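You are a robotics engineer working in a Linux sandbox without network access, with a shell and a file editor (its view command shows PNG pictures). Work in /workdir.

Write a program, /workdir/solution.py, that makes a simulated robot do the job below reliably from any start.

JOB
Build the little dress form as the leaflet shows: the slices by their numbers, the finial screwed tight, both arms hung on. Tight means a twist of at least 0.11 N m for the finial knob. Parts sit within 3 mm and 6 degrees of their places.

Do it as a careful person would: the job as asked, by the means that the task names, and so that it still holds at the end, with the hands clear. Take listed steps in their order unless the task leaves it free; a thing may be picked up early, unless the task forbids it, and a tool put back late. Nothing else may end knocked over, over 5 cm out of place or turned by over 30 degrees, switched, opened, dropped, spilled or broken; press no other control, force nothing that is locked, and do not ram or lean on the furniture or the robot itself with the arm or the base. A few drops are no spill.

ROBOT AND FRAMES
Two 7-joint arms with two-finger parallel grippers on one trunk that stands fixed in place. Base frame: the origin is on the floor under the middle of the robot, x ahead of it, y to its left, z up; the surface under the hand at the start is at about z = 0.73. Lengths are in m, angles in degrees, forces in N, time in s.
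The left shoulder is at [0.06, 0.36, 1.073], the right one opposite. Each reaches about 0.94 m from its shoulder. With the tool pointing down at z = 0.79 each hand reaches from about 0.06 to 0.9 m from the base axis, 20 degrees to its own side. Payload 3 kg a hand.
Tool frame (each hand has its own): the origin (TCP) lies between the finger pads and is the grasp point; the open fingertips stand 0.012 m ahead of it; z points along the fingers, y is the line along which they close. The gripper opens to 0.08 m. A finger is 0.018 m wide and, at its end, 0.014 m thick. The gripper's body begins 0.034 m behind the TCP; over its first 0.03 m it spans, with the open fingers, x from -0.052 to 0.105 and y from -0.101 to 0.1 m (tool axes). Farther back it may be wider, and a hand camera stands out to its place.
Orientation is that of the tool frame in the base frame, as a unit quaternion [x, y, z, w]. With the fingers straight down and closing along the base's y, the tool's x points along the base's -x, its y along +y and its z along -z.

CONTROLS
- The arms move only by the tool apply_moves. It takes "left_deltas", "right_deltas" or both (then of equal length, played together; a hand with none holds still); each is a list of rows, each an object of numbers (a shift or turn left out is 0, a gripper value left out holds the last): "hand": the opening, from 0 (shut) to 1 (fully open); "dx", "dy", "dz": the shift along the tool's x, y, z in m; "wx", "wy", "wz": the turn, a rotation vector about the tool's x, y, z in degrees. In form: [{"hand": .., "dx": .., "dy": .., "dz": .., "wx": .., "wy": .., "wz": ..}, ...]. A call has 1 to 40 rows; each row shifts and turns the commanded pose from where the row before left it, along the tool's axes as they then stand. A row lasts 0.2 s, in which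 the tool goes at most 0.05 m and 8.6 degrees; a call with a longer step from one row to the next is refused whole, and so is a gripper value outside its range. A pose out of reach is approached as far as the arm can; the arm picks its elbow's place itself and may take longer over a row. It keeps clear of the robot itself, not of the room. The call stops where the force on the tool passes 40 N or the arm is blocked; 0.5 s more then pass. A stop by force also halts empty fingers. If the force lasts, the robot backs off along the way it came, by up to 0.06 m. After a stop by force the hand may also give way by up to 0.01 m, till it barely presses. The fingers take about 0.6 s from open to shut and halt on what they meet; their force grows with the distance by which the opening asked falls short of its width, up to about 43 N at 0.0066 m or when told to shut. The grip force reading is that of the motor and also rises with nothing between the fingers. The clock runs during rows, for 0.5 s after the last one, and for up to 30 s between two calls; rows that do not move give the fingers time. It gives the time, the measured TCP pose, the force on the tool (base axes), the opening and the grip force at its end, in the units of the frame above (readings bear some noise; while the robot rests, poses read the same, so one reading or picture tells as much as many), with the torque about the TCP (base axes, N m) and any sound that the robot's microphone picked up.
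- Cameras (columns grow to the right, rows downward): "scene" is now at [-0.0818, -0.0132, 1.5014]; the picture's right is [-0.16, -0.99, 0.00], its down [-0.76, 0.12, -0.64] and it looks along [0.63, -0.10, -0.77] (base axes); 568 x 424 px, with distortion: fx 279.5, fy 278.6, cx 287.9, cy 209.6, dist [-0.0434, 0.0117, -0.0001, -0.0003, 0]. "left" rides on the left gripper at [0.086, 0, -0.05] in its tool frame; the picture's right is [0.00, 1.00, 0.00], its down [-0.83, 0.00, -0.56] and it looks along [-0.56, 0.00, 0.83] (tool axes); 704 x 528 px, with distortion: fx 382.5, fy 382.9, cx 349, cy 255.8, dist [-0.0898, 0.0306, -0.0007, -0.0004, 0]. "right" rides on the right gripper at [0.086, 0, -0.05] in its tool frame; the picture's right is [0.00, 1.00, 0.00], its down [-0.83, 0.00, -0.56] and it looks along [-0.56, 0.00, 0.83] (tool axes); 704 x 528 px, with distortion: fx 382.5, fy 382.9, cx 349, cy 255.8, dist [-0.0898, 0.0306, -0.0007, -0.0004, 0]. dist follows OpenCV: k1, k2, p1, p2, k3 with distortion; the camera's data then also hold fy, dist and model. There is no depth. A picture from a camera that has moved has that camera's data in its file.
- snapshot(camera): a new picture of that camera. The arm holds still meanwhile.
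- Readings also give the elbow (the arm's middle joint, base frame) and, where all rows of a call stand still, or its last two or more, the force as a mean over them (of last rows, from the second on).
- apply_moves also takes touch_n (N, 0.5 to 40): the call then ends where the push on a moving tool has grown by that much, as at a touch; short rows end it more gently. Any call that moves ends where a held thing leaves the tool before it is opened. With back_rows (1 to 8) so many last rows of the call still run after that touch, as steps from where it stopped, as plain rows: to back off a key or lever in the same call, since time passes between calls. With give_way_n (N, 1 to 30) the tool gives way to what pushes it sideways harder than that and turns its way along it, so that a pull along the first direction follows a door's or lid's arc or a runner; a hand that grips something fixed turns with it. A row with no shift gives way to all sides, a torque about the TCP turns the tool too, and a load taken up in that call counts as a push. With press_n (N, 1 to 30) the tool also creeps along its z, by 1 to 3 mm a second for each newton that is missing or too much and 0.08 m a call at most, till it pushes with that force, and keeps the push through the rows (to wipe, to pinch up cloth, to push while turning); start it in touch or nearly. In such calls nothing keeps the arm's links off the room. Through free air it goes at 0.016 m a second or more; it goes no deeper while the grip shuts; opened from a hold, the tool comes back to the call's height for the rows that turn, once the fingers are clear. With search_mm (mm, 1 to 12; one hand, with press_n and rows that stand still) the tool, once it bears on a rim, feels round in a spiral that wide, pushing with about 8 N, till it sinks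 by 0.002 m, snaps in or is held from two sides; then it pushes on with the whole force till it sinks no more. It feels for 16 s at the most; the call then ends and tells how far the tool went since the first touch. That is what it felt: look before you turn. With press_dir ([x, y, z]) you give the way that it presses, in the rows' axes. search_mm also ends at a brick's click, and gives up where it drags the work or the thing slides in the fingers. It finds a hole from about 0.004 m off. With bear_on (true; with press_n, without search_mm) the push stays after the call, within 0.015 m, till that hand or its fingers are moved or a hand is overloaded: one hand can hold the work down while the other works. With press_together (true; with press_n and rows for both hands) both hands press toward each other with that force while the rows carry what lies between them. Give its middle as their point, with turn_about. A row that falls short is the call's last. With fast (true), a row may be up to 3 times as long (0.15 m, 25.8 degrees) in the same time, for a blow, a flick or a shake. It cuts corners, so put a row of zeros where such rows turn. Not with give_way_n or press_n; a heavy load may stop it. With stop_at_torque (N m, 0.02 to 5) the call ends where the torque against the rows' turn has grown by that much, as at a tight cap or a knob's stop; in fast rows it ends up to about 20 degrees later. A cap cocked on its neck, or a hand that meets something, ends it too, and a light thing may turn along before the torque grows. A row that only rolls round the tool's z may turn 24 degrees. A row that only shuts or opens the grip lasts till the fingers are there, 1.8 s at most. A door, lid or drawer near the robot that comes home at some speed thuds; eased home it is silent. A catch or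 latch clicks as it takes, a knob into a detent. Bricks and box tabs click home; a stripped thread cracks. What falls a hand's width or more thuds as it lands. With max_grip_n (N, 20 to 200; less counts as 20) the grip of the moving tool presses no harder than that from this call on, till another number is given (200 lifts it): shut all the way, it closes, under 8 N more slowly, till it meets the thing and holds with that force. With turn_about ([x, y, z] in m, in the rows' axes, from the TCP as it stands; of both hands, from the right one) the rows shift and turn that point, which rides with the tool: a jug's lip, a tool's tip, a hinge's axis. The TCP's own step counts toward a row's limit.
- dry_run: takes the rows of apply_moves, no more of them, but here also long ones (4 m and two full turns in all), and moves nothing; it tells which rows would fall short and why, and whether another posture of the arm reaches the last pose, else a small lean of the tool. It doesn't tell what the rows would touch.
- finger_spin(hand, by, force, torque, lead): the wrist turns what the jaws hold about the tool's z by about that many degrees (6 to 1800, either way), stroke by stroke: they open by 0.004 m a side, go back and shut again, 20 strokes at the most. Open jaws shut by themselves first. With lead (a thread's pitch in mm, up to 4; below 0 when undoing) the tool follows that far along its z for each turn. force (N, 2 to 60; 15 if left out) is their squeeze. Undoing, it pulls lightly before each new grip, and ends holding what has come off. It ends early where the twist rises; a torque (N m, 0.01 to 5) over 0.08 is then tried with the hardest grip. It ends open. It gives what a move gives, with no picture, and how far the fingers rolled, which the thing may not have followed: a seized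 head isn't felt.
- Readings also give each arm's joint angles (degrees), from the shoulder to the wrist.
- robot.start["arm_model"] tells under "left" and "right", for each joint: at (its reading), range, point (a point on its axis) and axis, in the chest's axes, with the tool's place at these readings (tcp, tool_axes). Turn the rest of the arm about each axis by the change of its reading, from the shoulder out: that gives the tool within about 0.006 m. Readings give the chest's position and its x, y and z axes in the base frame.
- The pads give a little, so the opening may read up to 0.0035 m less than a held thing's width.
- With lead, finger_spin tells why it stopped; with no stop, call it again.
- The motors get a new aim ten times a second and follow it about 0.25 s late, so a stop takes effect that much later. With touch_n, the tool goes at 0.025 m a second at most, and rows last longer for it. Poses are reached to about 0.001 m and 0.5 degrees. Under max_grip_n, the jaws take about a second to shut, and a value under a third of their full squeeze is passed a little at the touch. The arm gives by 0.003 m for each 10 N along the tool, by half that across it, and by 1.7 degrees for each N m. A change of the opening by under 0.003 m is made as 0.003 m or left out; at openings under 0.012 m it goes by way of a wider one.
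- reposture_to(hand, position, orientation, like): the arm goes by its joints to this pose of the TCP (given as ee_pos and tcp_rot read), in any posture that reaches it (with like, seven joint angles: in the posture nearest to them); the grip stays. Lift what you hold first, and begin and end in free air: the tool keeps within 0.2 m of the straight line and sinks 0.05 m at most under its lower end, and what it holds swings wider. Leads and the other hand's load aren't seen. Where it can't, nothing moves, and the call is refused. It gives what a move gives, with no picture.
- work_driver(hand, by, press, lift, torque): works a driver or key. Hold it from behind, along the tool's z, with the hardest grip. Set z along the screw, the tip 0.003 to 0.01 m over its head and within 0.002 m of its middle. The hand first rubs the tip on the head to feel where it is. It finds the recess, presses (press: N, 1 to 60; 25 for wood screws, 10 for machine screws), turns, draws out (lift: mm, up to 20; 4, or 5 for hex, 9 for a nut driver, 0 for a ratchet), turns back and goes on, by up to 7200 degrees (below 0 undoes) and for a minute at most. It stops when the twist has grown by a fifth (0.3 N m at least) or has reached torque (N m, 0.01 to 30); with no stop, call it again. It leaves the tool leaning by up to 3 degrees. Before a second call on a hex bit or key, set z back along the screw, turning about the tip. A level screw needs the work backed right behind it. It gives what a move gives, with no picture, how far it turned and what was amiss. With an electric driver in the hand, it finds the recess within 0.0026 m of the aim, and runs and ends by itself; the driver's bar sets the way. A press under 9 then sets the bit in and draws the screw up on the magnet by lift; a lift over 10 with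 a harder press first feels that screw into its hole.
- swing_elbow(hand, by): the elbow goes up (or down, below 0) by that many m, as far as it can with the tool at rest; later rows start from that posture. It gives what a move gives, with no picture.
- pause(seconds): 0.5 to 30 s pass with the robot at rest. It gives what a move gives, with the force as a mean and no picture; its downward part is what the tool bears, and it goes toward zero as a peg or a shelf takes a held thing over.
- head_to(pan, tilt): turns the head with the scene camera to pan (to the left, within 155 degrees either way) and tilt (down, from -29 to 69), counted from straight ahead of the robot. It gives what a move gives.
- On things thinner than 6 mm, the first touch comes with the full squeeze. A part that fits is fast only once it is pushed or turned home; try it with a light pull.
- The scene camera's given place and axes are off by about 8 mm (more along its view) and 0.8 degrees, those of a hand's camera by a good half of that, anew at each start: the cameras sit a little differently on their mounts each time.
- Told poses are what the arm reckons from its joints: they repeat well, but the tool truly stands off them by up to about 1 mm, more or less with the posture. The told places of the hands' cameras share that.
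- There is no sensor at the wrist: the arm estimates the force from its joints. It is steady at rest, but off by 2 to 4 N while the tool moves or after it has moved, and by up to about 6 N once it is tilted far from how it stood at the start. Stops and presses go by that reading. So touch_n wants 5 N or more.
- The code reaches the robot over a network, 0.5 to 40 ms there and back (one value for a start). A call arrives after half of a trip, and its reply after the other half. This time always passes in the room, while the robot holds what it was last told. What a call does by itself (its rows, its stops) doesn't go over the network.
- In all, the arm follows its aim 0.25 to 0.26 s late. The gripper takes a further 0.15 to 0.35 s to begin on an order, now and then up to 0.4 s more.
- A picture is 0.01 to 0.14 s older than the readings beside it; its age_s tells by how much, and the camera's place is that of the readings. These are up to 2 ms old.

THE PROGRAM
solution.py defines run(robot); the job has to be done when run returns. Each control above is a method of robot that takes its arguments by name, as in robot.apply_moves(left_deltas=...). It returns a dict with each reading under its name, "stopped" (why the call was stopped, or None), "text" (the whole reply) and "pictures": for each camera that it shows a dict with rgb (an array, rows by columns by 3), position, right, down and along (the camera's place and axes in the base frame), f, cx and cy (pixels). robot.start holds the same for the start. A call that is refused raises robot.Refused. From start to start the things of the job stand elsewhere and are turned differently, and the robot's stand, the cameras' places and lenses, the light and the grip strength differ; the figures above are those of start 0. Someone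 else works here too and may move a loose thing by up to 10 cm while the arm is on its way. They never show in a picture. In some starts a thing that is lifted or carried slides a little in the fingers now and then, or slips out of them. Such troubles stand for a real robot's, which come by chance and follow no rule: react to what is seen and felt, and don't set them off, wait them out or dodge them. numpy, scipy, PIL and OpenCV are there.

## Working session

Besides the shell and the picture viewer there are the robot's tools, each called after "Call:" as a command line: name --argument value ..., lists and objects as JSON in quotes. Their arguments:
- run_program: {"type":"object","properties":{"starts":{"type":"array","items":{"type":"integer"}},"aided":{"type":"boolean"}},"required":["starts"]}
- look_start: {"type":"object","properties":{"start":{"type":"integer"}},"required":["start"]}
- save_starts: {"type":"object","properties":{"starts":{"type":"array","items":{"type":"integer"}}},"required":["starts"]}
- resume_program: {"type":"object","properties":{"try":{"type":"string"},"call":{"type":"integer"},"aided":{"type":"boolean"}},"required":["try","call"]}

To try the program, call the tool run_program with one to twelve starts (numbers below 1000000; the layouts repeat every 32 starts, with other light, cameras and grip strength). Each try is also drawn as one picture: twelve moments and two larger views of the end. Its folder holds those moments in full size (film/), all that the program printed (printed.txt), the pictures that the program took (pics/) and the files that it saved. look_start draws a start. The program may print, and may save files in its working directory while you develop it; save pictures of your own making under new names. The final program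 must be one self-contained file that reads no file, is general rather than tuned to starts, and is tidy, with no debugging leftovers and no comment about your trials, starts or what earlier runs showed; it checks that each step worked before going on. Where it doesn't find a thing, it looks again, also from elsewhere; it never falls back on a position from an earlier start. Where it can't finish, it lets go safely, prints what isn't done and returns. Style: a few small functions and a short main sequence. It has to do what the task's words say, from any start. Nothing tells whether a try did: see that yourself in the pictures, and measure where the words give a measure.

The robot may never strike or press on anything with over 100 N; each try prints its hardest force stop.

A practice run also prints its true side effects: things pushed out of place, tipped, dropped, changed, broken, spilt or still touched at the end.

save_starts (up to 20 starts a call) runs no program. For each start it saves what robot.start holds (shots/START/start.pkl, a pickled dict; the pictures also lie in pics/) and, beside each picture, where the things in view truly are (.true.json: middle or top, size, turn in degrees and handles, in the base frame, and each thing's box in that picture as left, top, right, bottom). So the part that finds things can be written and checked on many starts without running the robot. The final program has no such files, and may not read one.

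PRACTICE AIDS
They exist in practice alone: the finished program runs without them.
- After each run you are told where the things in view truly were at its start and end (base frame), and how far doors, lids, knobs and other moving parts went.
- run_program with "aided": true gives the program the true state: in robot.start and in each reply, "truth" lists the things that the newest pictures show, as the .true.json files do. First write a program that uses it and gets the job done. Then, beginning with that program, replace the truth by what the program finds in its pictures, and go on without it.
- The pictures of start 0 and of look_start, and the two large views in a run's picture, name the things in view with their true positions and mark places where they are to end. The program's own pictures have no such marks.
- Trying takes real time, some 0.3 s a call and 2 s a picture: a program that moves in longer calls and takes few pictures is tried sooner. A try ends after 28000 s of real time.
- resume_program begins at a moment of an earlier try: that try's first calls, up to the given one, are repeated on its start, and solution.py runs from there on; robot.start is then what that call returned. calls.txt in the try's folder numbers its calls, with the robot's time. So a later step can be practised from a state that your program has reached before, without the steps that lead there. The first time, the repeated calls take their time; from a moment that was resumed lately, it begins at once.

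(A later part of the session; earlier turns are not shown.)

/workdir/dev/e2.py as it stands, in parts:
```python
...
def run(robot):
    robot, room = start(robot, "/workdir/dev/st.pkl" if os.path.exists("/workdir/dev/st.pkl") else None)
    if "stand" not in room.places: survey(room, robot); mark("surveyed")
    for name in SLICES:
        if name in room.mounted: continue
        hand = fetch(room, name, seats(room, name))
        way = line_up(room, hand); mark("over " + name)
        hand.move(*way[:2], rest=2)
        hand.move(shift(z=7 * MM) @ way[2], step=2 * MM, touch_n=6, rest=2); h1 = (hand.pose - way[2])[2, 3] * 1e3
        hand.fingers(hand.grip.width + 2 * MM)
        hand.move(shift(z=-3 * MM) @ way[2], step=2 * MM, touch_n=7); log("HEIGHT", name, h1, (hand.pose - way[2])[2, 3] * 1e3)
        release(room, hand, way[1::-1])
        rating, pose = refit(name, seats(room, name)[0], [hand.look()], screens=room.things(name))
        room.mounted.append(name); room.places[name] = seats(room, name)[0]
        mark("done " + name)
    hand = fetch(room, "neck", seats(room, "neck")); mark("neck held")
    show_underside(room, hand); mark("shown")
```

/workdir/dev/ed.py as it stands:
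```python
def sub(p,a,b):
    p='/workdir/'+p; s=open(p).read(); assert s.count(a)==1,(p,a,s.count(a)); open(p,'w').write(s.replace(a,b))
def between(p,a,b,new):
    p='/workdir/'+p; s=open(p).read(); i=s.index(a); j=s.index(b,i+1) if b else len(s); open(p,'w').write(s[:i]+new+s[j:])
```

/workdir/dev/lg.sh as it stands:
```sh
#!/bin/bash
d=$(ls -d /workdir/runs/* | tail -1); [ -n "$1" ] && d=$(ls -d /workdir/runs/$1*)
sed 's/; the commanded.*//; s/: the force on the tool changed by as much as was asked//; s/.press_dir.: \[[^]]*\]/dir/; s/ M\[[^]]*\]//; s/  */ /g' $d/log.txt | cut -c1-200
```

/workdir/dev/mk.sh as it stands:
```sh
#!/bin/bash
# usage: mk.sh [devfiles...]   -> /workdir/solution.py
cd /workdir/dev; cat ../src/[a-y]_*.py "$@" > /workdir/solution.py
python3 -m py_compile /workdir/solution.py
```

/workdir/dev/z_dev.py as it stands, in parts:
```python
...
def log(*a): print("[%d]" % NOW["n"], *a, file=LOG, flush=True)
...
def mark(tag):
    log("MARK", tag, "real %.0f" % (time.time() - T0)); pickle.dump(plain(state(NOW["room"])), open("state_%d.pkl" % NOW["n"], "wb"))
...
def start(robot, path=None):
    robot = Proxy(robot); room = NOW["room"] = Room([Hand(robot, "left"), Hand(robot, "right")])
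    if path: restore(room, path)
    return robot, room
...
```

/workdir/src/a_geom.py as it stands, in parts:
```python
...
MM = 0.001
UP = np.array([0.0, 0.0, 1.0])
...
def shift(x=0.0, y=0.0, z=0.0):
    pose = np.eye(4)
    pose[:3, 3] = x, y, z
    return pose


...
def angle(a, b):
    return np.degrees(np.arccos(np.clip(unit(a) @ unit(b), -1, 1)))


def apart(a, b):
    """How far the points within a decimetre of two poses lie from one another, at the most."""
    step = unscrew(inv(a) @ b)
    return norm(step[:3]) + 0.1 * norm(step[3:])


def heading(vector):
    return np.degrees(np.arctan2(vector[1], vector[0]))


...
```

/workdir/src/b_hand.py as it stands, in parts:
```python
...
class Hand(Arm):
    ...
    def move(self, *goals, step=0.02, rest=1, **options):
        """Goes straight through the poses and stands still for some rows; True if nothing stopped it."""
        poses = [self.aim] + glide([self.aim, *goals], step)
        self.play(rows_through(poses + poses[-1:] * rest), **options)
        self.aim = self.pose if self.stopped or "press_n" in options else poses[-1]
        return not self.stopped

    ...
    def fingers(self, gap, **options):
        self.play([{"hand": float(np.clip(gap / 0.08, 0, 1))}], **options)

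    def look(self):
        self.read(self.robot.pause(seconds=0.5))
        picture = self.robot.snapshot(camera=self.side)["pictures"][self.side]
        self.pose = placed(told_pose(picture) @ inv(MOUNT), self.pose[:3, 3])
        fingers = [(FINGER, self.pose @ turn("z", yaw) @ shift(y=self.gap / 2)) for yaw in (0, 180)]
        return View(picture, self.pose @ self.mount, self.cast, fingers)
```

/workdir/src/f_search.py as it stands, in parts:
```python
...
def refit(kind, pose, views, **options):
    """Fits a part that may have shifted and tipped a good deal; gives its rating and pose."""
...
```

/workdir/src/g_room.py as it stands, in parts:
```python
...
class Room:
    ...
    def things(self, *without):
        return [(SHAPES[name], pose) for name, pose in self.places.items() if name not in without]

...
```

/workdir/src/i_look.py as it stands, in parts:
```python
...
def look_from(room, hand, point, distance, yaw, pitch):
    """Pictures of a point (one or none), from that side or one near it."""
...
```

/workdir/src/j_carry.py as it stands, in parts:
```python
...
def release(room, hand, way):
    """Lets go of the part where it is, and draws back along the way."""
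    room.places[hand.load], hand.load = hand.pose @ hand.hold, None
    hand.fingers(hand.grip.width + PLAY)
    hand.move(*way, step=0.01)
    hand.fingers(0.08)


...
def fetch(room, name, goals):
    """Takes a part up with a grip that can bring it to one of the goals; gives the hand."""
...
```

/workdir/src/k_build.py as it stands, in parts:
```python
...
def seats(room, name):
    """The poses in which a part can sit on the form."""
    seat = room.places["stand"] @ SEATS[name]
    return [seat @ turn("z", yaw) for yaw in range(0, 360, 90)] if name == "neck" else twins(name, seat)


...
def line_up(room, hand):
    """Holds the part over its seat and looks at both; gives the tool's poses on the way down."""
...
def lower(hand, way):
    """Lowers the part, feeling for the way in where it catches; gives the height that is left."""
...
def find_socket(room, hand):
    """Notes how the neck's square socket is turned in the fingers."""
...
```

```bash
cd /workdir; dev/lg.sh | grep -v "travel\|judge\|hold\|move l {}"
```

```text
[269] MARK shown real 12
[275] refit neck 0.62 s 0.913 [ 0.37 -0.04 -0.25 0.29 0.19 0.14] T [-0.2 0.2 0. ] yaw -178.8 tilt 0.4/0
[275] MARK lined real 22
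[277] apply_moves stopped in row 10 (left hand)
[277] move l {'touch_n': 6} err [-0.4 -0.2 11.48 0.23 0.13 0.3 ] F[ 0.7 -0.1 0.2] gap 26.4/27
[277] HEIGHT touch [ 0.6 -0.2 9.5] t 398
[278] apply_moves the left tool went since the first touch: [0.0003, 0.0009, -0.0088] | stopped in row 4 (left hand): it sank and bears again, or is held from two sides
[278] move l {'press_n': 10, 'search_mm': 2} err [ 0. 0. 0. 0. 0. -0.] F[0.3 0.1 3.8] gap 29.3/29
[278] HEIGHT search [ 0.9 1. -1.2] t 401
[279] fingers 38 {} F[ 0.2 -0.2 0.1] gap 38.2/0
[281] fingers 0 {} F[ 0.2 -0.6 -0.4] gap 28.8/30
[285] refit neck 0.52 s 0.998 [ 0.21 -0.07 1.44 0.48 0.28 0.39] T [-0.4 0.1 -0. ] yaw -179.8 tilt 0.6/0
[285] MARK lined real 59
[287] move l {'touch_n': 6} err [ 0.75 0.05 1.35 0. -0.18 0.02] F[ 0. -0.4 1.3] gap 29.3/28
[287] HEIGHT touch [ 0.8 -1. -0.7] t 414
[288] fingers 38 {} F[0.8 0.6 1.5] gap 38.4/1
[290] fingers 0 {} F[ 0.6 -2.3 -1.2] gap 28.8/30
[294] refit neck 0.58 s 0.995 [ 0.73 -0.23 0.63 0.31 0.38 0.41] T [-0.3 0.3 -0.5] yaw -179.4 tilt 0.3/0
[294] MARK lined real 84
[296] move l {'touch_n': 6} err [ 0.02 0.21 1.54 -0.1 0.14 -0.06] F[ 1.2 -0.8 1.5] gap 29.3/28
[296] HEIGHT touch [-0.5 0.7 -0.5] t 426
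[297] fingers 38 {} F[ 0.5 -0.7 0.6] gap 38.2/0
[299] fingers 0 {} F[ 0.3 -1.1 0.1] gap 29.0/27
[303] refit neck 0.64 s 0.996 [ 0.5 -0.11 0.22 0.41 0.41 0.14] T [-0.5 0.9 -0.5] yaw -177.4 tilt 0.4/0
[303] MARK lined real 109
[305] move l {'touch_n': 6} err [-0.08 0.23 1.21 0.07 0.12 0.01] F[ 0. -0.4 3. ] gap 29.3/28
[305] HEIGHT touch [-0.1 0.2 -0.8] t 439
[306] fingers 38 {} F[ 0.6 -1.2 0.6] gap 38.2/0
[308] fingers 0 {} F[-0.2 -1.4 0.4] gap 29.3/28
[312] refit neck 0.59 s 0.995 [ 0.7 -0.24 0.34 0.39 0.38 0.12] T [-0.5 0.7 -0.8] yaw -177.4 tilt 0.4/0
[312] MARK lined real 134
[314] apply_moves stopped in row 11 (left hand)
[314] move l {'touch_n': 6} err [ 0.26 0.32 10.28 0.06 0.1 -0.07] F[ 1. -2.4 -0.8] gap 29.3/29
[314] HEIGHT touch [-0.7 0.3 8.3] t 451
[315] apply_moves the left tool went since the first touch: [-0.0006, 0.0005, -0.0043]
[315] move l {'press_n': 10, 'search_mm': 2} err [ 0. 0. 0. 0. -0. -0.] F[-0.7 0.3 8.6] gap 29.8/27
[315] HEIGHT search [-1.4 0.5 -5.3] t 469
[316] fingers 38 {} F[ 0.8 -0.9 3.7] gap 37.9/1
[318] fingers 0 {} F[0. 0.4 1.4] gap 29.5/28
```

```bash
cd /workdir/dev; python3 - <<'EOF'
from ed import *
between('src/k_build.py','def lower(','def show_underside','''def drop_on(hand, way):
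    """Loosens the grip at the tips of the pegs, so that the squashed slice springs back and slides down."""
    hand.move(shift(z=7 * MM) @ way[2], step=2 * MM, rest=2, touch_n=6)
    hand.fingers(hand.grip.width + 2 * MM)
    hand.move(shift(z=-3 * MM) @ way[2], step=2 * MM, touch_n=7)


def push_on(hand, way):
    """Lowers the part, and feels for the way in where it catches."""
    hand.move(shift(z=-2 * MM) @ way[2], step=2 * MM, touch_n=6)
    if (hand.pose - way[2])[2, 3] > 2 * MM:
        slanted = {"press_dir": (-hand.pose[2, :3]).tolist()} if angle(hand.pose[:3, 2], -UP) > 4 else {}
        hand.move(rest=4, press_n=10, search_mm=2, **slanted)


''')
EOF
cat > e3.py <<'EOF'

def put_on(room, hand):
    name = hand.load
    way = line_up(room, hand); mark("lined " + name)
    hand.move(*way[:2], rest=2); push_on(hand, way); log("HEIGHT", ((hand.pose - way[2])[:3, 3] * 1e3).round(1))
    release(room, hand, way[1::-1])
    seat = min(seats(room, name), key=lambda s: apart(s, room.places[name]))
    rating, pose = refit(name, seat, [hand.look()], screens=room.things(name))
    room.mounted.append(name); room.places[name] = seat; mark("done " + name)

@guarded
def run(robot):
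    robot, room = start(robot, "/workdir/dev/st.pkl")
    hand = [h for h in room.hands if h.load][0]
    find_socket(room, hand); put_on(room, hand)
    put_on(room, fetch(room, "disc", seats(room, "disc")))
    hand = fetch(room, "finial", seats(room, "finial"))
    put_on(room, hand)
    look_from(room, hand, room.places["finial"][:3, 3], 0.16, heading(room.places["finial"][:3, 3] - hand.shoulder), 25)
EOF
./mk.sh z_dev.py e3.py
```

```text
(no output)
```

Call:
resume_program --try "016_start0" --call 262 --aided true

```text
start 0: the program ran to its end; ended at 476 s after 53 calls; force stops 0; side effects: none; picture: runs/021_start0/film.png
truly, at the start (base frame, m): dress form stand middle [0.596, -0.096, 0.78], turned 40.0 degrees; hem slice middle [0.623, -0.276, 0.753], turned -39.0 degrees; hip slice middle [0.463, 0.282, 0.753], turned 21.0 degrees; belly slice middle [0.55, -0.446, 0.753], turned 95.0 degrees; waist slice middle [0.712, 0.051, 0.753], turned 111.0 degrees; midriff slice middle [0.505, -0.322, 0.753], turned -78.0 degrees; rib slice middle [0.697, 0.18, 0.753], turned 104.0 degrees; bust slice middle [0.554, 0.1, 0.753], turned 158.0 degrees; shoulder slice middle [0.434, -0.504, 0.754], turned 157.0 degrees; form neck middle [0.442, -0.236, 0.759], turned 100.0 degrees; neck disc middle [0.46, -0.11, 0.749], turned -90.0 degrees; form arm middle [0.675, -0.515, 0.797], turned -90.0 degrees; form arm middle [0.675, -0.415, 0.797], turned 90.0 degrees; finial knob middle [0.382, -0.011, 0.741], turned -176.0 degrees; dress form leaflet middle [0.895, -0.084, 0.863], turned -88.0 degrees; green work board middle [0.575, -0.11, 0.782], turned -90.0 degrees
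truly, at the end (base frame, m): dress form stand middle [0.596, -0.096, 0.78], turned 40.0 degrees; hem slice middle [0.595, -0.095, 0.828], turned 41.0 degrees; hip slice middle [0.596, -0.095, 0.848], turned 41.0 degrees; belly slice middle [0.596, -0.095, 0.868], turned 41.0 degrees; waist slice middle [0.597, -0.097, 0.888], turned 41.0 degrees; midriff slice middle [0.598, -0.098, 0.907], turned 41.0 degrees; rib slice middle [0.599, -0.099, 0.927], turned 40.0 degrees; bust slice middle [0.599, -0.098, 0.947], turned 40.0 degrees; shoulder slice middle [0.597, -0.096, 0.968], turned 40.0 degrees; form neck middle [0.596, -0.095, 0.993], turned 130.0 degrees; neck disc middle [0.596, -0.095, 1.002], turned -97.0 degrees; form arm middle [0.675, -0.514, 0.797], turned -90.0 degrees; form arm middle [0.675, -0.415, 0.797], turned 90.0 degrees; finial knob middle [0.382, -0.011, 0.741], turned -176.0 degrees; green work board middle [0.575, -0.11, 0.782], turned -90.0 degrees
EXC Trouble('no grip is found for the finial') call 315
```

```bash
cd /workdir; dev/lg.sh | grep -v "travel\|move . {}"; ls runs/021_start0/v
```

```text
[275] refit neck 0.62 s 0.913 [ 0.35 -0.03 -0.24 0.33 0.16 0.07] T [ 0.1 0.3 -0.8] yaw -177.9 tilt 0.6/0
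[275] hold [-0.11 0.12 -0.49 -0.13 0.33 -0.14]
[275] judge shoulder 0.42 [ 0.88 0.43 -0.38 0.01 0.02 -1.54] T [-0. 0.5 -0.1] yaw -0.3 tilt 0.0/0
[275] MARK lined neck real 20
[277] apply_moves stopped in row 10 (left hand)
[277] move l {'touch_n': 6} err [-0.13 0.14 10.8 0.3 -0.14 0.18] F[-0.3 -1. -1.3] gap 28.8/27
[278] apply_moves the left tool went since the first touch: [-0.0002, 0.0009, -0.0043]
[278] move l {'press_n': 10, 'search_mm': 2} err [ 0. 0. 0. -0. 0. 0.] F[ 0.1 -1. 8.6] gap 29.5/27
[278] HEIGHT [-0.2 0.7 -5.9]
[279] fingers 44 {} F[-0.3 -0.9 7.1] gap 43.7/0
[283] refit neck 0.37 s 1.000 [ 0.01 0.29 0.21 0.06 0.37 -2.21] T [-0.3 0.2 0. ] yaw 176.5 tilt 0.4/0
[283] MARK done neck real 135
[283] TAKE disc right w29 tilt -0 cost 0.02
[290] judge disc 0.67 [ 0.76 0.25 -0.29 -0.39 0.97 -0.06] T [0.3 0.6 0.2] yaw 90.1 tilt 1.0/0
[291] fingers 43 {} F[ 3.1 -0.3 2. ] gap 44.6/0
[293] move r {'touch_n': 8} err [ 0.27 -0.26 -0.04 -0.01 -0.04 -0.21] F[2.9 1.3 1.2] gap 41.5/0
[294] fingers 0 {'max_grip_n': 30} F[3. 1.2 1.1] gap 27.8/27
[297] refit disc 0.54 s 0.986 [ 0.21 -0.04 0.12 0.38 -0.62 0.27] T [ 0. 0.5 -0.2] yaw 120.3 tilt 0.3/0
[297] hold [ 0.01 0.38 -0.1 -0.03 -0.33 -0.35]
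[302] refit disc 0.52 s 0.987 [ 0.17 -0.03 -0.01 0.45 -0.29 0.12] T [ 0. 0.1 -0.6] yaw 120.2 tilt 0.8/1
[302] hold [-0.03 0.32 -0.1 -0.18 -0.56 -0.41]
[302] judge neck 0.48 [ 0.27 0.13 0.23 -0. 0. -0. ] T [-0. 0. 0.1] yaw 178.7 tilt 0.0/0
[302] MARK lined disc real 161
[304] move r {'touch_n': 6} err [ 0.35 -0.23 1.68 -0.09 0.16 -0.13] F[ 3.3 -0.9 3.4] gap 27.8/27
[304] HEIGHT [ 0.4 -0.2 -0.3]
[305] fingers 43 {} F[ 2.6 -0.3 0.3] gap 42.7/0
[309] refit disc 0.67 s 1.000 [ 0.43 0.13 -0.09 -0.47 1.23 -0.09] T [ 0.4 0.2 -0.6] yaw 120.6 tilt 1.3/0
[309] MARK done disc real 175
[309] TAKE finial left w25 tilt 15 cost 3.62
[315] judge finial 0.73 [ 0.16 0.62 -0.03 0.75 0.32 -3.42] T [ 0.2 0.8 -0.5] yaw -82.6 tilt 81.7/78
[315] Traceback (most recent call last):
 File "solution.py", line 1353, in g
 try: f(robot)
 ~^^^^^^^
 File "solution.py", line 1374, in run
 hand = fetch(room, "finial", seats(room, "finial"))
 File "solution.py", line 1192, in fetch
 first, second = direct or plan_stopover(room, name, goal)
 ~~~~~~~~~~~~~^^^^^^^^^^^^^^^^^^
 File "solution.py", line 977, in plan_stopover
 raise Trouble("no grip is found for the " + name)
<run_path>.Trouble: no grip is found for the finial

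269.pkl
275.pkl
283.pkl
290.pkl
297.pkl
302.pkl
309.pkl
315.pkl
```

```bash
cd /workdir; ls; ls src dev; wc -l src/*.py; cat src/a_geom.py src/b_arm.py src/b_hand.py
```

```text
__pycache__
dev
pics
runs
shots
solution.py
src
start0
dev:
cal.pkl
calib0.py
cam0.py
col.pkl
core.py
e1.py
e2.py
e3.py
e_mech.py
e_survey.py
e_t.py
ed.py
g2.py
g3.py
g4.py
geo.pkl
geo.py
lg.sh
lib0.py
m.png
m2.png
mk.sh
mont.py
o1.txt
o2.txt
refine.py
st.pkl
t1.py
t10.py
t11.py
t12.py
t13.py
t14.py
t15.py
t16.py
t17.py
t18.py
t19.py
t2.py
t20.py
t21.py
t22.py
t23.py
t24.py
t25.py
t26.py
t3.py
t4.py
t5.py
t6.py
t7.py
t8.py
t9.py
truth.py
x_common.py
z_dev.py

src:
a_geom.py
b_arm.py
b_hand.py
c_shape.py
d_view.py
e_calib.py
f_search.py
g_room.py
h_plan.py
i_look.py
j_carry.py
k_build.py
   89 src/a_geom.py
   78 src/b_arm.py
   77 src/b_hand.py
  127 src/c_shape.py
  129 src/d_view.py
   83 src/e_calib.py
  150 src/f_search.py
  113 src/g_room.py
  157 src/h_plan.py
  123 src/i_look.py
   71 src/j_carry.py
   77 src/k_build.py
 1274 total
import copy
import functools
import itertools
from collections import namedtuple

import cv2
import numpy as np
from numpy.linalg import inv, norm
from scipy.linalg import polar
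from scipy.ndimage import gaussian_filter1d, maximum_filter1d
from scipy.optimize import least_squares
from scipy.spatial import ConvexHull
from scipy.spatial.distance import cdist
from scipy.spatial.transform import Rotation

MM = 0.001
UP = np.array([0.0, 0.0, 1.0])


class Trouble(Exception):
    """A step did not work out."""


# ---------------------------------------------------------------- poses (4 x 4 matrices)

def shift(x=0.0, y=0.0, z=0.0):
    pose = np.eye(4)
    pose[:3, 3] = x, y, z
    return pose


def screw(six):
    """The pose of a shift and a rotation vector."""
    pose = shift(*six[:3])
    pose[:3, :3] = cv2.Rodrigues(np.array(six[3:6], float))[0]
    return pose


def unscrew(pose):
    return np.r_[pose[:3, 3], Rotation.from_matrix(pose[:3, :3]).as_rotvec()]


def turn(axis, degrees):
    return screw(np.radians(degrees) * np.eye(6)[3 + "xyz".index(axis)])


def stretch(axis, factor):
    return np.eye(4) + (factor - 1) * np.outer(np.r_[axis, 0], np.r_[axis, 0])


def unstretched(pose, middle):
    """The rigid pose that is nearest to a stretched one around a point."""
    rigid = np.eye(4)
    rigid[:3, :3] = polar(pose[:3, :3])[0]
    return placed(rigid, apply(pose, middle)) @ shift(*-middle)


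def placed(pose, position):
    """The same orientation at another position."""
    return shift(*(position - pose[:3, 3])) @ pose


def apply(pose, points):
    return np.asarray(points) @ pose[:3, :3].T + pose[:3, 3]


def unit(vectors):
    return vectors / np.maximum(norm(vectors, axis=-1, keepdims=True), 1e-12)


def angle(a, b):
    return np.degrees(np.arccos(np.clip(unit(a) @ unit(b), -1, 1)))


def apart(a, b):
    """How far the points within a decimetre of two poses lie from one another, at the most."""
    step = unscrew(inv(a) @ b)
    return norm(step[:3]) + 0.1 * norm(step[3:])


def heading(vector):
    return np.degrees(np.arctan2(vector[1], vector[0]))


def wrap(degrees, period=360):
    return (degrees + period / 2) % period - period / 2


DOWN = turn("y", 180)


# ---------------------------------------------------------------- the arms' kinematics

JOINT_RANGE = np.array([[-164, -99, -164, 6, -164, -33, -209], [164, 99, 164, 174, 164, 179, 119]])
JOINT_MARGIN = np.array([10, 8, 10, 3, 10, 8, 9])
LEVERS = np.radians([0.6, 0.6, 0.4, 0.45, 0.2, 0.2, 0.1])
UPPER_ARM, FOREARM, WRIST = (0.0825, 0, 0.316), (-0.0825, 0, 0.384), (-0.088, 0, 0.207)


def span(a, b):
    """Roughly how far the hand moves from one posture to another."""
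    return abs(np.subtract(a, b)) @ LEVERS


class Arm:
    """Joint angles (degrees, as they read) and poses of one arm."""

    def __init__(self, sign):
        self.sign = sign
        self.shoulder = np.array([0.06, 0.36 * sign, 1.073])
        self.mirror = np.array([-sign, 1, -sign, 1, -sign, 1, -sign])
        self.rest = self.postures([shift(0.38, 0.38 * sign, 1.25) @ DOWN])[0][0]

    def forward(self, joints):
        """The poses of the elbow, the wrist and the tool."""
        q = joints * self.mirror
        elbow = (shift(*self.shoulder) @ turn("z", q[0]) @ turn("y", q[1]) @ turn("z", q[2])
                 @ shift(*UPPER_ARM) @ turn("y", q[3]))
        wrist = elbow @ shift(*FOREARM) @ turn("z", q[4]) @ turn("y", q[5])
        return elbow, wrist, wrist @ shift(*WRIST) @ turn("z", q[6])

    def solutions(self, pose, rolls):
        """All postures that reach the pose with these last joint angles; NaN where there is none."""
        def about(axis, angles):
            return Rotation.from_rotvec(np.outer(np.nan_to_num(angles), np.eye(3)[axis]))

        q7 = np.tile(np.radians(rolls), 2)
        wrist = Rotation.from_matrix(pose[:3, :3]) * about(2, -q7)
        line = wrist.inv().apply(pose[:3, 3] - self.shoulder) - WRIST
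        upper, fore = norm(UPPER_ARM), norm(FOREARM)
        with np.errstate(all="ignore"):
            bend = np.arccos(((line ** 2).sum(1) - upper ** 2 - fore ** 2) / (2 * upper * fore))
            q4 = bend + np.arctan2(UPPER_ARM[0], UPPER_ARM[2]) - np.arctan2(FOREARM[0], FOREARM[2])
            reach = about(1, -q4).apply(UPPER_ARM) + FOREARM
            q5 = np.arcsin(-line[:, 1] / reach[:, 0])
        q5[len(rolls):] = np.pi - q5[len(rolls):]
        q6 = np.arctan2(reach[:, 0] * np.cos(q5), reach[:, 2]) - np.arctan2(line[:, 0], line[:, 2])
        m = (wrist * about(1, -q6) * about(2, -q5) * about(1, -q4)).as_matrix()
        q = np.degrees(np.c_[np.arctan2(m[:, 1, 2], m[:, 0, 2]), np.arccos(np.clip(m[:, 2, 2], -1, 1)),
                             np.arctan2(m[:, 2, 1], -m[:, 2, 0]), q4, q5, q6, q7])
        q = np.array([q, q * [1, -1, 1, 1, 1, 1, 1] + [180, 0, 180, 0, 0, 0, 0]]) * self.mirror
        return wrap(q - JOINT_RANGE.mean(0)) + JOINT_RANGE.mean(0)

    def postures(self, poses):
        """The easiest postures for a short straight move through the poses, and their strain."""
        outward = (poses[0][:3, 3] - self.shoulder) @ poses[0][:3, :3]
        rolls = 180 - heading(outward) + np.arange(-180, 180, 3)
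        q = np.array([self.solutions(pose, rolls) for pose in poses])
        swapped = abs(q[:, ::-1] - q[0]).sum(3) < abs(q - q[0]).sum(3)
        q = np.where(swapped[..., None], q[:, ::-1], q).reshape(len(poses), -1, 7)
        room = np.minimum(q - JOINT_RANGE[0], JOINT_RANGE[1] - q) - JOINT_MARGIN
        with np.errstate(invalid="ignore"):
            fine = (room > 0).all((0, 2)) & (q[..., 3] > 40).all(0) & (np.ptp(q, axis=0) < 50).all(1)
        strain = (abs(q[..., [2, 4]]).sum(2) / 100 + np.exp(-room.clip(0) / 8).sum(2)).max(0)
        best = np.argmin(np.where(fine, strain, np.inf))
        return (q[:, best], strain[best]) if fine[best] else (None, np.inf)

    def raised(self, joints, sprinkled):
        """Postures like this one that have the tool higher up, so many of them chosen by lot."""
        found = [joints - np.eye(7)[1] * by for by in (15, 30, 50)]
        found += list(np.random.default_rng(0).normal(found[1], 15, (sprinkled, 7)))
        tool = self.forward(joints)[2]
        outward = unit((tool[:3, 3] - self.shoulder) * (1, 1, 0))
        for up, out in itertools.product((0.06, 0.12, 0.2, 0.3), (0, -0.4, 0.3)):
            q = self.solutions(shift(*up * (UP + out * outward)) @ tool, (joints * self.mirror)[6:]).reshape(-1, 7)
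            found += list(q[(abs(q - joints) < 60).all(1)])
        return [q for q in found if (np.minimum(q - JOINT_RANGE[0], JOINT_RANGE[1] - q) > JOINT_MARGIN / 2).all()]


# ---------------------------------------------------------------- the hands

MOUNT = shift(0.086, 0, -0.05) @ turn("y", -34.2) @ turn("z", 90)


def told_pose(picture):
    pose = shift(*picture["position"])
    pose[:3, :3] = Rotation.from_matrix(np.c_[picture["right"], picture["down"], picture["along"]]).as_matrix()
    return pose


def glide(poses, step):
    """The poses of straight moves from each pose to the next, one for each row."""
    rows = []
    for start, goal in zip(poses, poses[1:]):
        way, spin = goal[:3, 3] - start[:3, 3], unscrew(inv(start) @ goal)[3:]
        count = int(np.ceil(max(norm(way) / step, np.degrees(norm(spin)) / 6, 1e-3)))
        rows += [shift(*share * way) @ start @ screw(np.r_[0, 0, 0, share * spin])
                 for share in np.arange(1, count + 1) / count]
    return rows


def rows_through(poses):
    steps = [unscrew(inv(a) @ b) for a, b in zip(poses, poses[1:])]
    return [dict(zip(("dx", "dy", "dz", "wx", "wy", "wz"),
                     np.r_[step[:3], np.degrees(step[3:])].tolist())) for step in steps]


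class Hand(Arm):
    """One arm with its gripper and camera; load is the part it holds, and hold that part's pose in the tool frame."""

    def __init__(self, robot, side):
        super().__init__(1 if side == "left" else -1)
        self.robot, self.side = robot, side
        self.mount, self.cast, self.board = MOUNT, None, None
        self.load, self.hold, self.grip = None, None, None
        self.read(robot.start)
        self.aim = self.pose

    def read(self, reply):
        self.reply, self.stopped = reply, reply["stopped"]
        self.pose = shift(*reply[self.side + "_ee_pos"])
        self.pose[:3, :3] = Rotation.from_quat(reply[self.side + "_tcp_rot"]).as_matrix()
        self.joints = np.array(reply[self.side + "_joint angles"])
        self.gap = reply[self.side + "_finger_gap"]

    def play(self, rows, **options):
        self.read(self.robot.apply_moves(**{self.side + "_deltas": rows}, **options))

    def move(self, *goals, step=0.02, rest=1, **options):
        """Goes straight through the poses and stands still for some rows; True if nothing stopped it."""
        poses = [self.aim] + glide([self.aim, *goals], step)
        self.play(rows_through(poses + poses[-1:] * rest), **options)
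        self.aim = self.pose if self.stopped or "press_n" in options else poses[-1]
        return not self.stopped

    def assume(self, joints):
        """Goes to a posture by the joints."""
        self.aim = self.forward(joints)[2]
        quaternion = Rotation.from_matrix(self.aim[:3, :3]).as_quat()
        self.read(self.robot.reposture_to(hand=self.side, position=self.aim[:3, 3].tolist(),
                                          orientation=quaternion.tolist(), like=joints.tolist()))
        if self.stopped or apart(self.pose, self.aim) > 0.01:
            self.aim = self.pose
            raise Trouble("the %s arm did not get to its posture" % self.side)

    def fingers(self, gap, **options):
        self.play([{"hand": float(np.clip(gap / 0.08, 0, 1))}], **options)

    def look(self):
        self.read(self.robot.pause(seconds=0.5))
        picture = self.robot.snapshot(camera=self.side)["pictures"][self.side]
        self.pose = placed(told_pose(picture) @ inv(MOUNT), self.pose[:3, 3])
        fingers = [(FINGER, self.pose @ turn("z", yaw) @ shift(y=self.gap / 2)) for yaw in (0, 180)]
        return View(picture, self.pose @ self.mount, self.cast, fingers)
```

```bash
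cd /workdir; cat src/c_shape.py src/d_view.py
```

```text
# ---------------------------------------------------------------- the look of things (in mm)

def oval(a, front, back, z, count=32):
    """The outline of a slice; its front is toward -y."""
    around = np.arange(count) * 2 * np.pi / count
    x, y = (np.sign(v) * abs(v) ** 0.8 for v in (np.cos(around), np.sin(around)))
    return np.c_[a * x, np.where(y < 0, front, back) * y, np.full(count, z)]


def lathe(*profile, x=0.0, y=0.0, count=20):
    """The points of a round body, from its (radius, height) pairs."""
    around = np.arange(count) * 2 * np.pi / count
    return np.array([(x + r * np.cos(a), y + r * np.sin(a), z) for r, z in profile for a in around])


def block(xs, ys, zs):
    return np.array(list(itertools.product(xs, ys, zs)), float)


def square(half, zs, x=0.0):
    return block((x - half, x + half), (-half, half), zs)


class Shape:
    """Convex pieces, each a material and its corners, with points along their edges and skin."""

    def __init__(self, pieces, spacing=1.5):
        self.planes, edges, skin = [], [], []
        for material, corners in pieces:
            hull = ConvexHull(corners * MM)
            self.planes.append(np.unique(hull.equations.round(7), axis=0))
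            edges += self.edge_points(hull, spacing * MM)
            skin += [(*row, material) for row in self.skin_points(hull, 1.6 * spacing * MM)]
        self.edges = np.array(edges)
        skin = list(itertools.compress(skin, self.depth(np.array([row[0] for row in skin])) < 2e-5))
        self.points, self.normals, self.materials = (np.array(column) for column in zip(*skin))
        self.corners = np.concatenate([corners for _, corners in pieces]) * MM
        self.boxes = np.array([(corners.min(0), corners.max(0)) for _, corners in pieces]) * MM
        self.box = np.array([self.corners.min(0), self.corners.max(0)])
        self.middle, self.radius = self.box.mean(0), norm(np.ptp(self.box, axis=0)) / 2
        self.cell = min(self.radius / 8, 0.015)
        self.sparse = self.points[np.unique((self.points / self.cell).round(), axis=0, return_index=True)[1]]

    @staticmethod
    def edge_points(hull, spacing):
        """Rows of a point, the way its edge runs and the normals of the faces beside it."""
        rows = []
        for face, corner in np.ndindex(hull.neighbors.shape):
            normals = hull.equations[[face, hull.neighbors[face, corner]], :3]
            if face < hull.neighbors[face, corner] and normals[0] @ normals[1] < 0.99999:
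                a, b = hull.points[np.delete(hull.simplices[face], corner)]
                count = max(1, round(norm(b - a) / spacing))
                rows += [(a + (b - a) * (i + 0.5) / count, unit(b - a), *normals) for i in range(count)]
        return rows

    @staticmethod
    def skin_points(hull, spacing):
        """Evenly spread points on the faces, each with its normal."""
        a, b, c = hull.points[hull.simplices].transpose(1, 0, 2)
        areas = np.cumsum(norm(np.cross(b - a, c - a), axis=1)) / 2
        face = np.searchsorted(areas, np.arange(0, areas[-1], spacing ** 2))
        shares = np.outer(np.arange(len(face)), (0.7549, 0.5698)) % 1
        u, v = np.where(shares.sum(1, keepdims=True) > 1, 1 - shares, shares).T[..., None]
        return zip(a[face] + u * (b - a)[face] + v * (c - a)[face], hull.equations[face, :3])

    def depth(self, points):
        """How deep the points lie inside."""
        return -np.min([(points @ p[:, :3].T + p[:, 3]).max(1) for p in self.planes], axis=0)

    def hides(self, eye, points, slack=0.4 * MM):
        """Which of the points the shape hides from the eye."""
        hidden, length = np.zeros(len(points), bool), norm(points - eye, axis=1)
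        for planes in self.planes:
            rate = (points - eye) @ planes[:, :3].T + 1e-12
            cross = -(planes[:, :3] @ eye + planes[:, 3] + 5e-5) / rate
            enter = np.where(rate < 0, cross, 0).max(1)
            hidden |= (enter < np.where(rate > 0, cross, 9).min(1)) & (enter < 1 - slack / length)
        return hidden


OUTLINES = np.array([(43, 26, 29), (44, 27, 30), (40, 25, 27), (32, 22, 21), (33, 23, 21),
                     (37, 29, 23), (40, 33, 25), (46, 25, 24), (50, 19, 20)], float)
SLICES = {"hem": "purple", "hip": "blue", "belly": "teal", "waist": "red",
          "midriff": "lime", "rib": "orange", "bust": "pink", "shoulder": "yellow"}


def pegs(z):
    return [("wood", lathe((r, z), (r, z + 6.7), (r - 1.2, z + 7.9), x=x)) for x, r in ((14, 5.65), (-14, 3.85))]


def slice_shape(number, colour):
    def section(z, extra=0.0):
        return oval(*(OUTLINES[number - 1] * (20 - z) + OUTLINES[number] * z) / 20 + extra, z)

    pieces = [("linen", np.r_[section(0), section(20)]),
              (colour, np.r_[section(7.1, 0.2), section(12.7, 0.2)])]
    pieces += [("black", lathe((r, -0.1), (r, 1), x=x)) for x, r in ((14, 5.9), (-14, 4.1))]
    if number < len(SLICES):
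        return Shape(pieces + pegs(20) + [(colour, lathe((7.4, 19), (7.4, 20.1), y=-12.5))])
    return Shape(pieces + [("black", square(4.3, (19, 20.1), x)) for x in (-37, 37)]
                 + [("wood", square(6, (20, 30))), (colour, lathe((7.4, 19), (7.4, 20.1), x=-19))])


SHAPES = {name: slice_shape(i + 1, colour) for i, (name, colour) in enumerate(SLICES.items())}
SHAPES["stand"] = Shape([("walnut", np.r_[oval(*OUTLINES[0], 68), oval(*OUTLINES[0], 75)]),
                         ("black", lathe((65, 0), (65, 8), (14, 20), count=40)),
                         ("black", lathe((9, 20), (9, 68)))] + pegs(75))
SHAPES["neck"] = Shape([("linen", lathe((15.5, 0), (12.45, 26), count=32)),
                        ("brass", lathe((2.95, 26), (2.95, 38.5), (2.1, 39.8), count=12)), ("black", square(6.25, (-0.1, 1)))])
SHAPES["disc"] = Shape([("walnut", lathe((14.35, 0), (14.35, 4.6), count=32))])
SHAPES["finial"] = Shape([("brass", lathe((7.8, 0), (7.5, 3), (5, 6))),
                          ("brass", lathe((5, 6), (10.5, 11.1), (11, 20), (5.9, 26.4), (0.3, 29))),
                          ("brass", lathe((3.2, -0.1), (3.2, 1), count=12))])
ARMS = ("first arm", "second arm")
SHAPES[ARMS[0]] = SHAPES[ARMS[1]] = Shape([
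    ("linen", np.concatenate([lathe((1.5, 0), (3.7, 2), (4.4, 5.5), (3.7, 9), (1.5, 11), x=x, y=y, count=8)
                              for x in (-3.9, 27) for y in (-5.4, 5.4)])),
    ("linen", lathe((8, 7), (11, 3), (8.5, -82), (7.5, -85), (5.5, -86.4), x=25.5)),
    ("wood", square(4, (-16, 1)))])
SHAPES["board"] = Shape([("green", block((-165, 165), (-440, 440), (-9, 0)))], 8)
SHAPES["rack"] = Shape([("wood", np.r_[oval(50, 12, 12, 0), oval(50, 12, 12, 95)])], 3)
SHAPES["leaflet"] = Shape([("paper", np.r_[block((-96, -93), (-210, 210), (4,)), block((43, 46), (-210, 210), (265,))]),
                           ("paper", block((-96, 96), (-210, 210), (0, 3)))], 6)
FINGER = Shape([("black", block((-10, 10), (-0.5, 15.5), (-7, 13))),
                ("paper", np.r_[block((-10, 10), (7, 16), (-5,)), block((-12, 12), (11, 29), (-24, -40))])], 6)


# ---------------------------------------------------------------- pictures

# For each material: the two ends of its range of tints (log red and log blue over green, counted from
# the board's green), the tolerance around them, and its least and greatest brightness.
TINTS = {"linen": ((0.43, 0.03), (0.46, 0.0), 0.04, 35, 255), "wood": ((0.53, -0.11), (0.62, -0.26), 0.05, 35, 255),
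         "walnut": ((0.57, 0.03), (0.72, -0.06), 0.05, 0, 150), "black": ((0.38, 0.15), (0.44, 0.1), 0.08, 0, 120),
         "paper": ((0.38, 0.13), (0.42, 0.06), 0.04, 70, 255), "brass": ((0.55, -0.55), (0.6, -1.4), (0.17, 0.08), 0, 255),
         "purple": ((0.56, 0.4), (0.8, 0.85), 0.08, 0, 255), "blue": ((0.27, 0.42), (-0.05, 0.75), 0.09, 0, 255),
         "teal": ((0.08, 0.14), (-0.55, 0.19), 0.045, 0, 255), "red": ((0.9, 0.04), (1.6, 0.08), 0.08, 0, 255),
         "lime": ((0.12, -0.16), (-0.2, -0.3), 0.055, 0, 255), "orange": ((0.76, -0.22), (1.0, -0.6), 0.07, 0, 255),
         "pink": ((0.7, 0.26), (0.92, 0.36), 0.06, 0, 255), "yellow": ((0.54, -0.48), (0.6, -1.1), 0.08, 0, 255)}


def tint(colour):
    return np.log(colour[..., ::2] + 4) - np.log(colour[..., 1:2] + 4)


class View:
    """A picture, the pose and colour cast of its camera, and the shapes (with poses) that screen it."""

    def __init__(self, picture, pose, cast=None, screens=()):
        self.rgb = picture["rgb"].astype(np.float32)
        self.lens = np.array([[picture["f"], 0, picture["cx"]], [0, picture["fy"], picture["cy"]], [0, 0, 1]])
        self.distortion = np.array(picture["dist"], float)
        self.pose, self.cast, self.screens, self.maps = pose, cast, list(screens), {}

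    def project(self, points):
        """The pixels of points in the base frame."""
        local = apply(inv(self.pose), points)
        x, y = np.moveaxis(local[..., :2] / np.maximum(local[..., 2:], 1e-3), -1, 0).clip(-2, 2)
        k1, k2, p1, p2, k3 = self.distortion
        rr = x * x + y * y
        scale = 1 + rr * (k1 + rr * (k2 + rr * k3)) + 2 * p1 * y + 2 * p2 * x
        return np.stack([x * scale + p2 * rr, y * scale + p1 * rr], -1) * self.lens.diagonal()[:2] + self.lens[:2, 2]

    def onto(self, pixels, z):
        """Where the rays through the pixels meet the level plane at height z."""
        flat = cv2.undistortPointsIter(np.array(pixels, float).reshape(-1, 1, 2), self.lens, self.distortion,
                                       None, None, (3, 20, 1e-6)).reshape(-1, 2)
        rays = np.c_[flat, np.ones(len(flat))] @ self.pose[:3, :3].T
        return self.pose[:3, 3] + rays * ((z - self.pose[2, 3]) / np.minimum(rays[:, 2:], -1e-3))

    def sample(self, pixels, image=None):
        image = self.rgb if image is None else image
        flat = pixels.reshape(-1, 2).astype(np.float32)
        padded = np.resize(flat, (len(flat) // 512 + 1, 512, 2)) if len(flat) else np.zeros((1, 1, 2), np.float32)
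        values = cv2.remap(image, padded, None, cv2.INTER_LINEAR, borderMode=cv2.BORDER_REPLICATE)
        return values.reshape(-1, *image.shape[2:])[:len(flat)].reshape(pixels.shape[:-1] + image.shape[2:])

    def frames(self, points, border=3):
        pixels = self.project(points)
        return ((pixels > border) & (pixels < np.array(self.rgb.shape[1::-1]) - border)).all(-1)

    def shows(self, points, screens=()):
        """Which points lie in the picture and behind no screen."""
        seen = self.frames(points)
        for shape, pose in self.screens + list(screens):
            eye, local = inv(pose)[:3] @ self.pose[:, 3], apply(inv(pose), points[seen])
            near = norm(np.cross(unit(local - eye), shape.middle - eye), axis=1) < shape.radius
            seen[np.flatnonzero(seen)[near]] = ~shape.hides(eye, local[near])
        return seen

    def outline(self, shape, pose, screens=()):
        """Points on the shape's creases and contours that show, and the way they run."""
        points, ways, normals = shape.edges[:, 0], shape.edges[:, 1], shape.edges[:, 2:]
        facing = np.einsum("nij,nj->ni", normals, inv(pose)[:3] @ self.pose[:, 3] - points) > 0
        crease = (normals[:, 0] * normals[:, 1]).sum(1) < 0.6
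        keep = np.flatnonzero((facing[:, 0] != facing[:, 1]) | (facing.all(1) & crease))
        keep = keep[self.shows(apply(pose, points[keep]), [(shape, pose), *screens])]
        return points[keep], ways[keep]

    def likeness(self, material):
        """For each pixel, how much it looks like that material (0 to 1)."""
        if material not in self.maps:
            first, last, tolerance, dark, bright = TINTS[material]
            smooth, way = cv2.GaussianBlur(self.rgb, (0, 0), 0.7), np.float32(np.subtract(last, first) / tolerance)
            off = (tint(smooth) - np.float32(self.cast + first)) / np.float32(tolerance)
            off -= (off @ way / (way @ way)).clip(0, 1)[..., None] * way
            lit = (smooth[..., 1] >= dark) & (smooth[..., 1] <= bright)
            self.maps[material] = np.exp(-(off[..., 0] ** 2 + off[..., 1] ** 2) / 2) * lit
        return self.maps[material]

    def contrast(self, pixels, normals, offsets):
        """How sharply the picture changes across an edge, at these offsets from each of its pixels."""
        along = np.linspace(-1.5, 1.5, 3)[:, None, None, None] * normals[:, None, ::-1] * (1, -1)
        colour = self.sample(pixels[:, None] + offsets[:, None] * normals[:, None] + along).mean(0)
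        change = gaussian_filter1d(colour, 1.4, axis=1, order=1, mode="nearest") * 2
        shade = (change * unit(colour + 5)).sum(2)
        hue = np.maximum((change ** 2).sum(2) - shade ** 2, 0)
        return np.sqrt(shade ** 2 + 16 * hue) / (norm(colour.mean(1), axis=1, keepdims=True) + 30)


def fit(shape, pose, views, spread, reach=8, screens=(), squeeze=np.zeros(3)):
    """Moves a shape till its edges lie on those in the pictures; gives its pose and the share that do.

    spread: how far it may be off, along (mm) and about (degrees) the base axes; reach: in pixels;
    squeeze: the line along which the shape may be narrower or wider.
    """
    spread, drift = np.r_[np.multiply(spread[:3], MM), np.radians(spread[3:]), 0.03], np.zeros(7)
    for width in (reach, max(reach / 2, 3), 3):
        offsets, middle = np.arange(-width - 2, width + 2.1, 0.5), apply(pose, shape.middle)
        found = [edge_evidence(view, shape, pose, offsets, screens) for view in views]
        points, across, evidence = (np.concatenate(column) for column in zip(*found))
        if len(points) < 12:
            return pose, 0.0
        slopes = np.c_[across, np.cross(points - middle, across), (across @ squeeze) * ((points - middle) @ squeeze)]
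        step = np.zeros(7)
        for blur in np.geomspace(width / 2.5, 0.8, 12):
            weights = evidence * np.exp(-0.5 * ((offsets - (slopes @ step)[:, None]) / blur) ** 2)
            total = weights.sum(1) + 1e-9
            trust = total / (total + 0.4) / (6 * max(blur, 1) ** 2)
            step = np.linalg.solve((slopes.T * trust) @ slopes + np.diag(spread ** -2),
                                   slopes.T @ (trust * (weights @ offsets) / total) - drift / spread ** 2)
        pose, drift = shift(*middle) @ screw(step) @ stretch(squeeze, 1 + step[6]) @ shift(*-middle) @ pose, drift + step
    return pose, np.mean(np.max(evidence * (abs(offsets - (slopes @ step)[:, None]) < 0.6), axis=1))


def edge_evidence(view, shape, pose, offsets, screens):
    """The shape's edge points, how a shift moves each across its edge in the picture, and where edges are seen."""
    points, ways = view.outline(shape, pose, screens)
    points, ways = apply(pose, points), ways @ pose[:3, :3].T
    pixels = view.project(points)
    motion = (view.project(points[:, None] + 1e-5 * np.eye(3)) - pixels[:, None]) / 1e-5
    normals = unit(np.einsum("ni,nij->nj", ways, motion))[:, ::-1] * (1, -1)
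    contrast = view.contrast(pixels, normals, offsets)
    crest = maximum_filter1d(contrast, 7, axis=1) + 1e-6
    return points, np.einsum("nij,nj->ni", motion, normals), (contrast / crest) ** 4 * crest ** 2 / (crest ** 2 + 0.05 ** 2)
```

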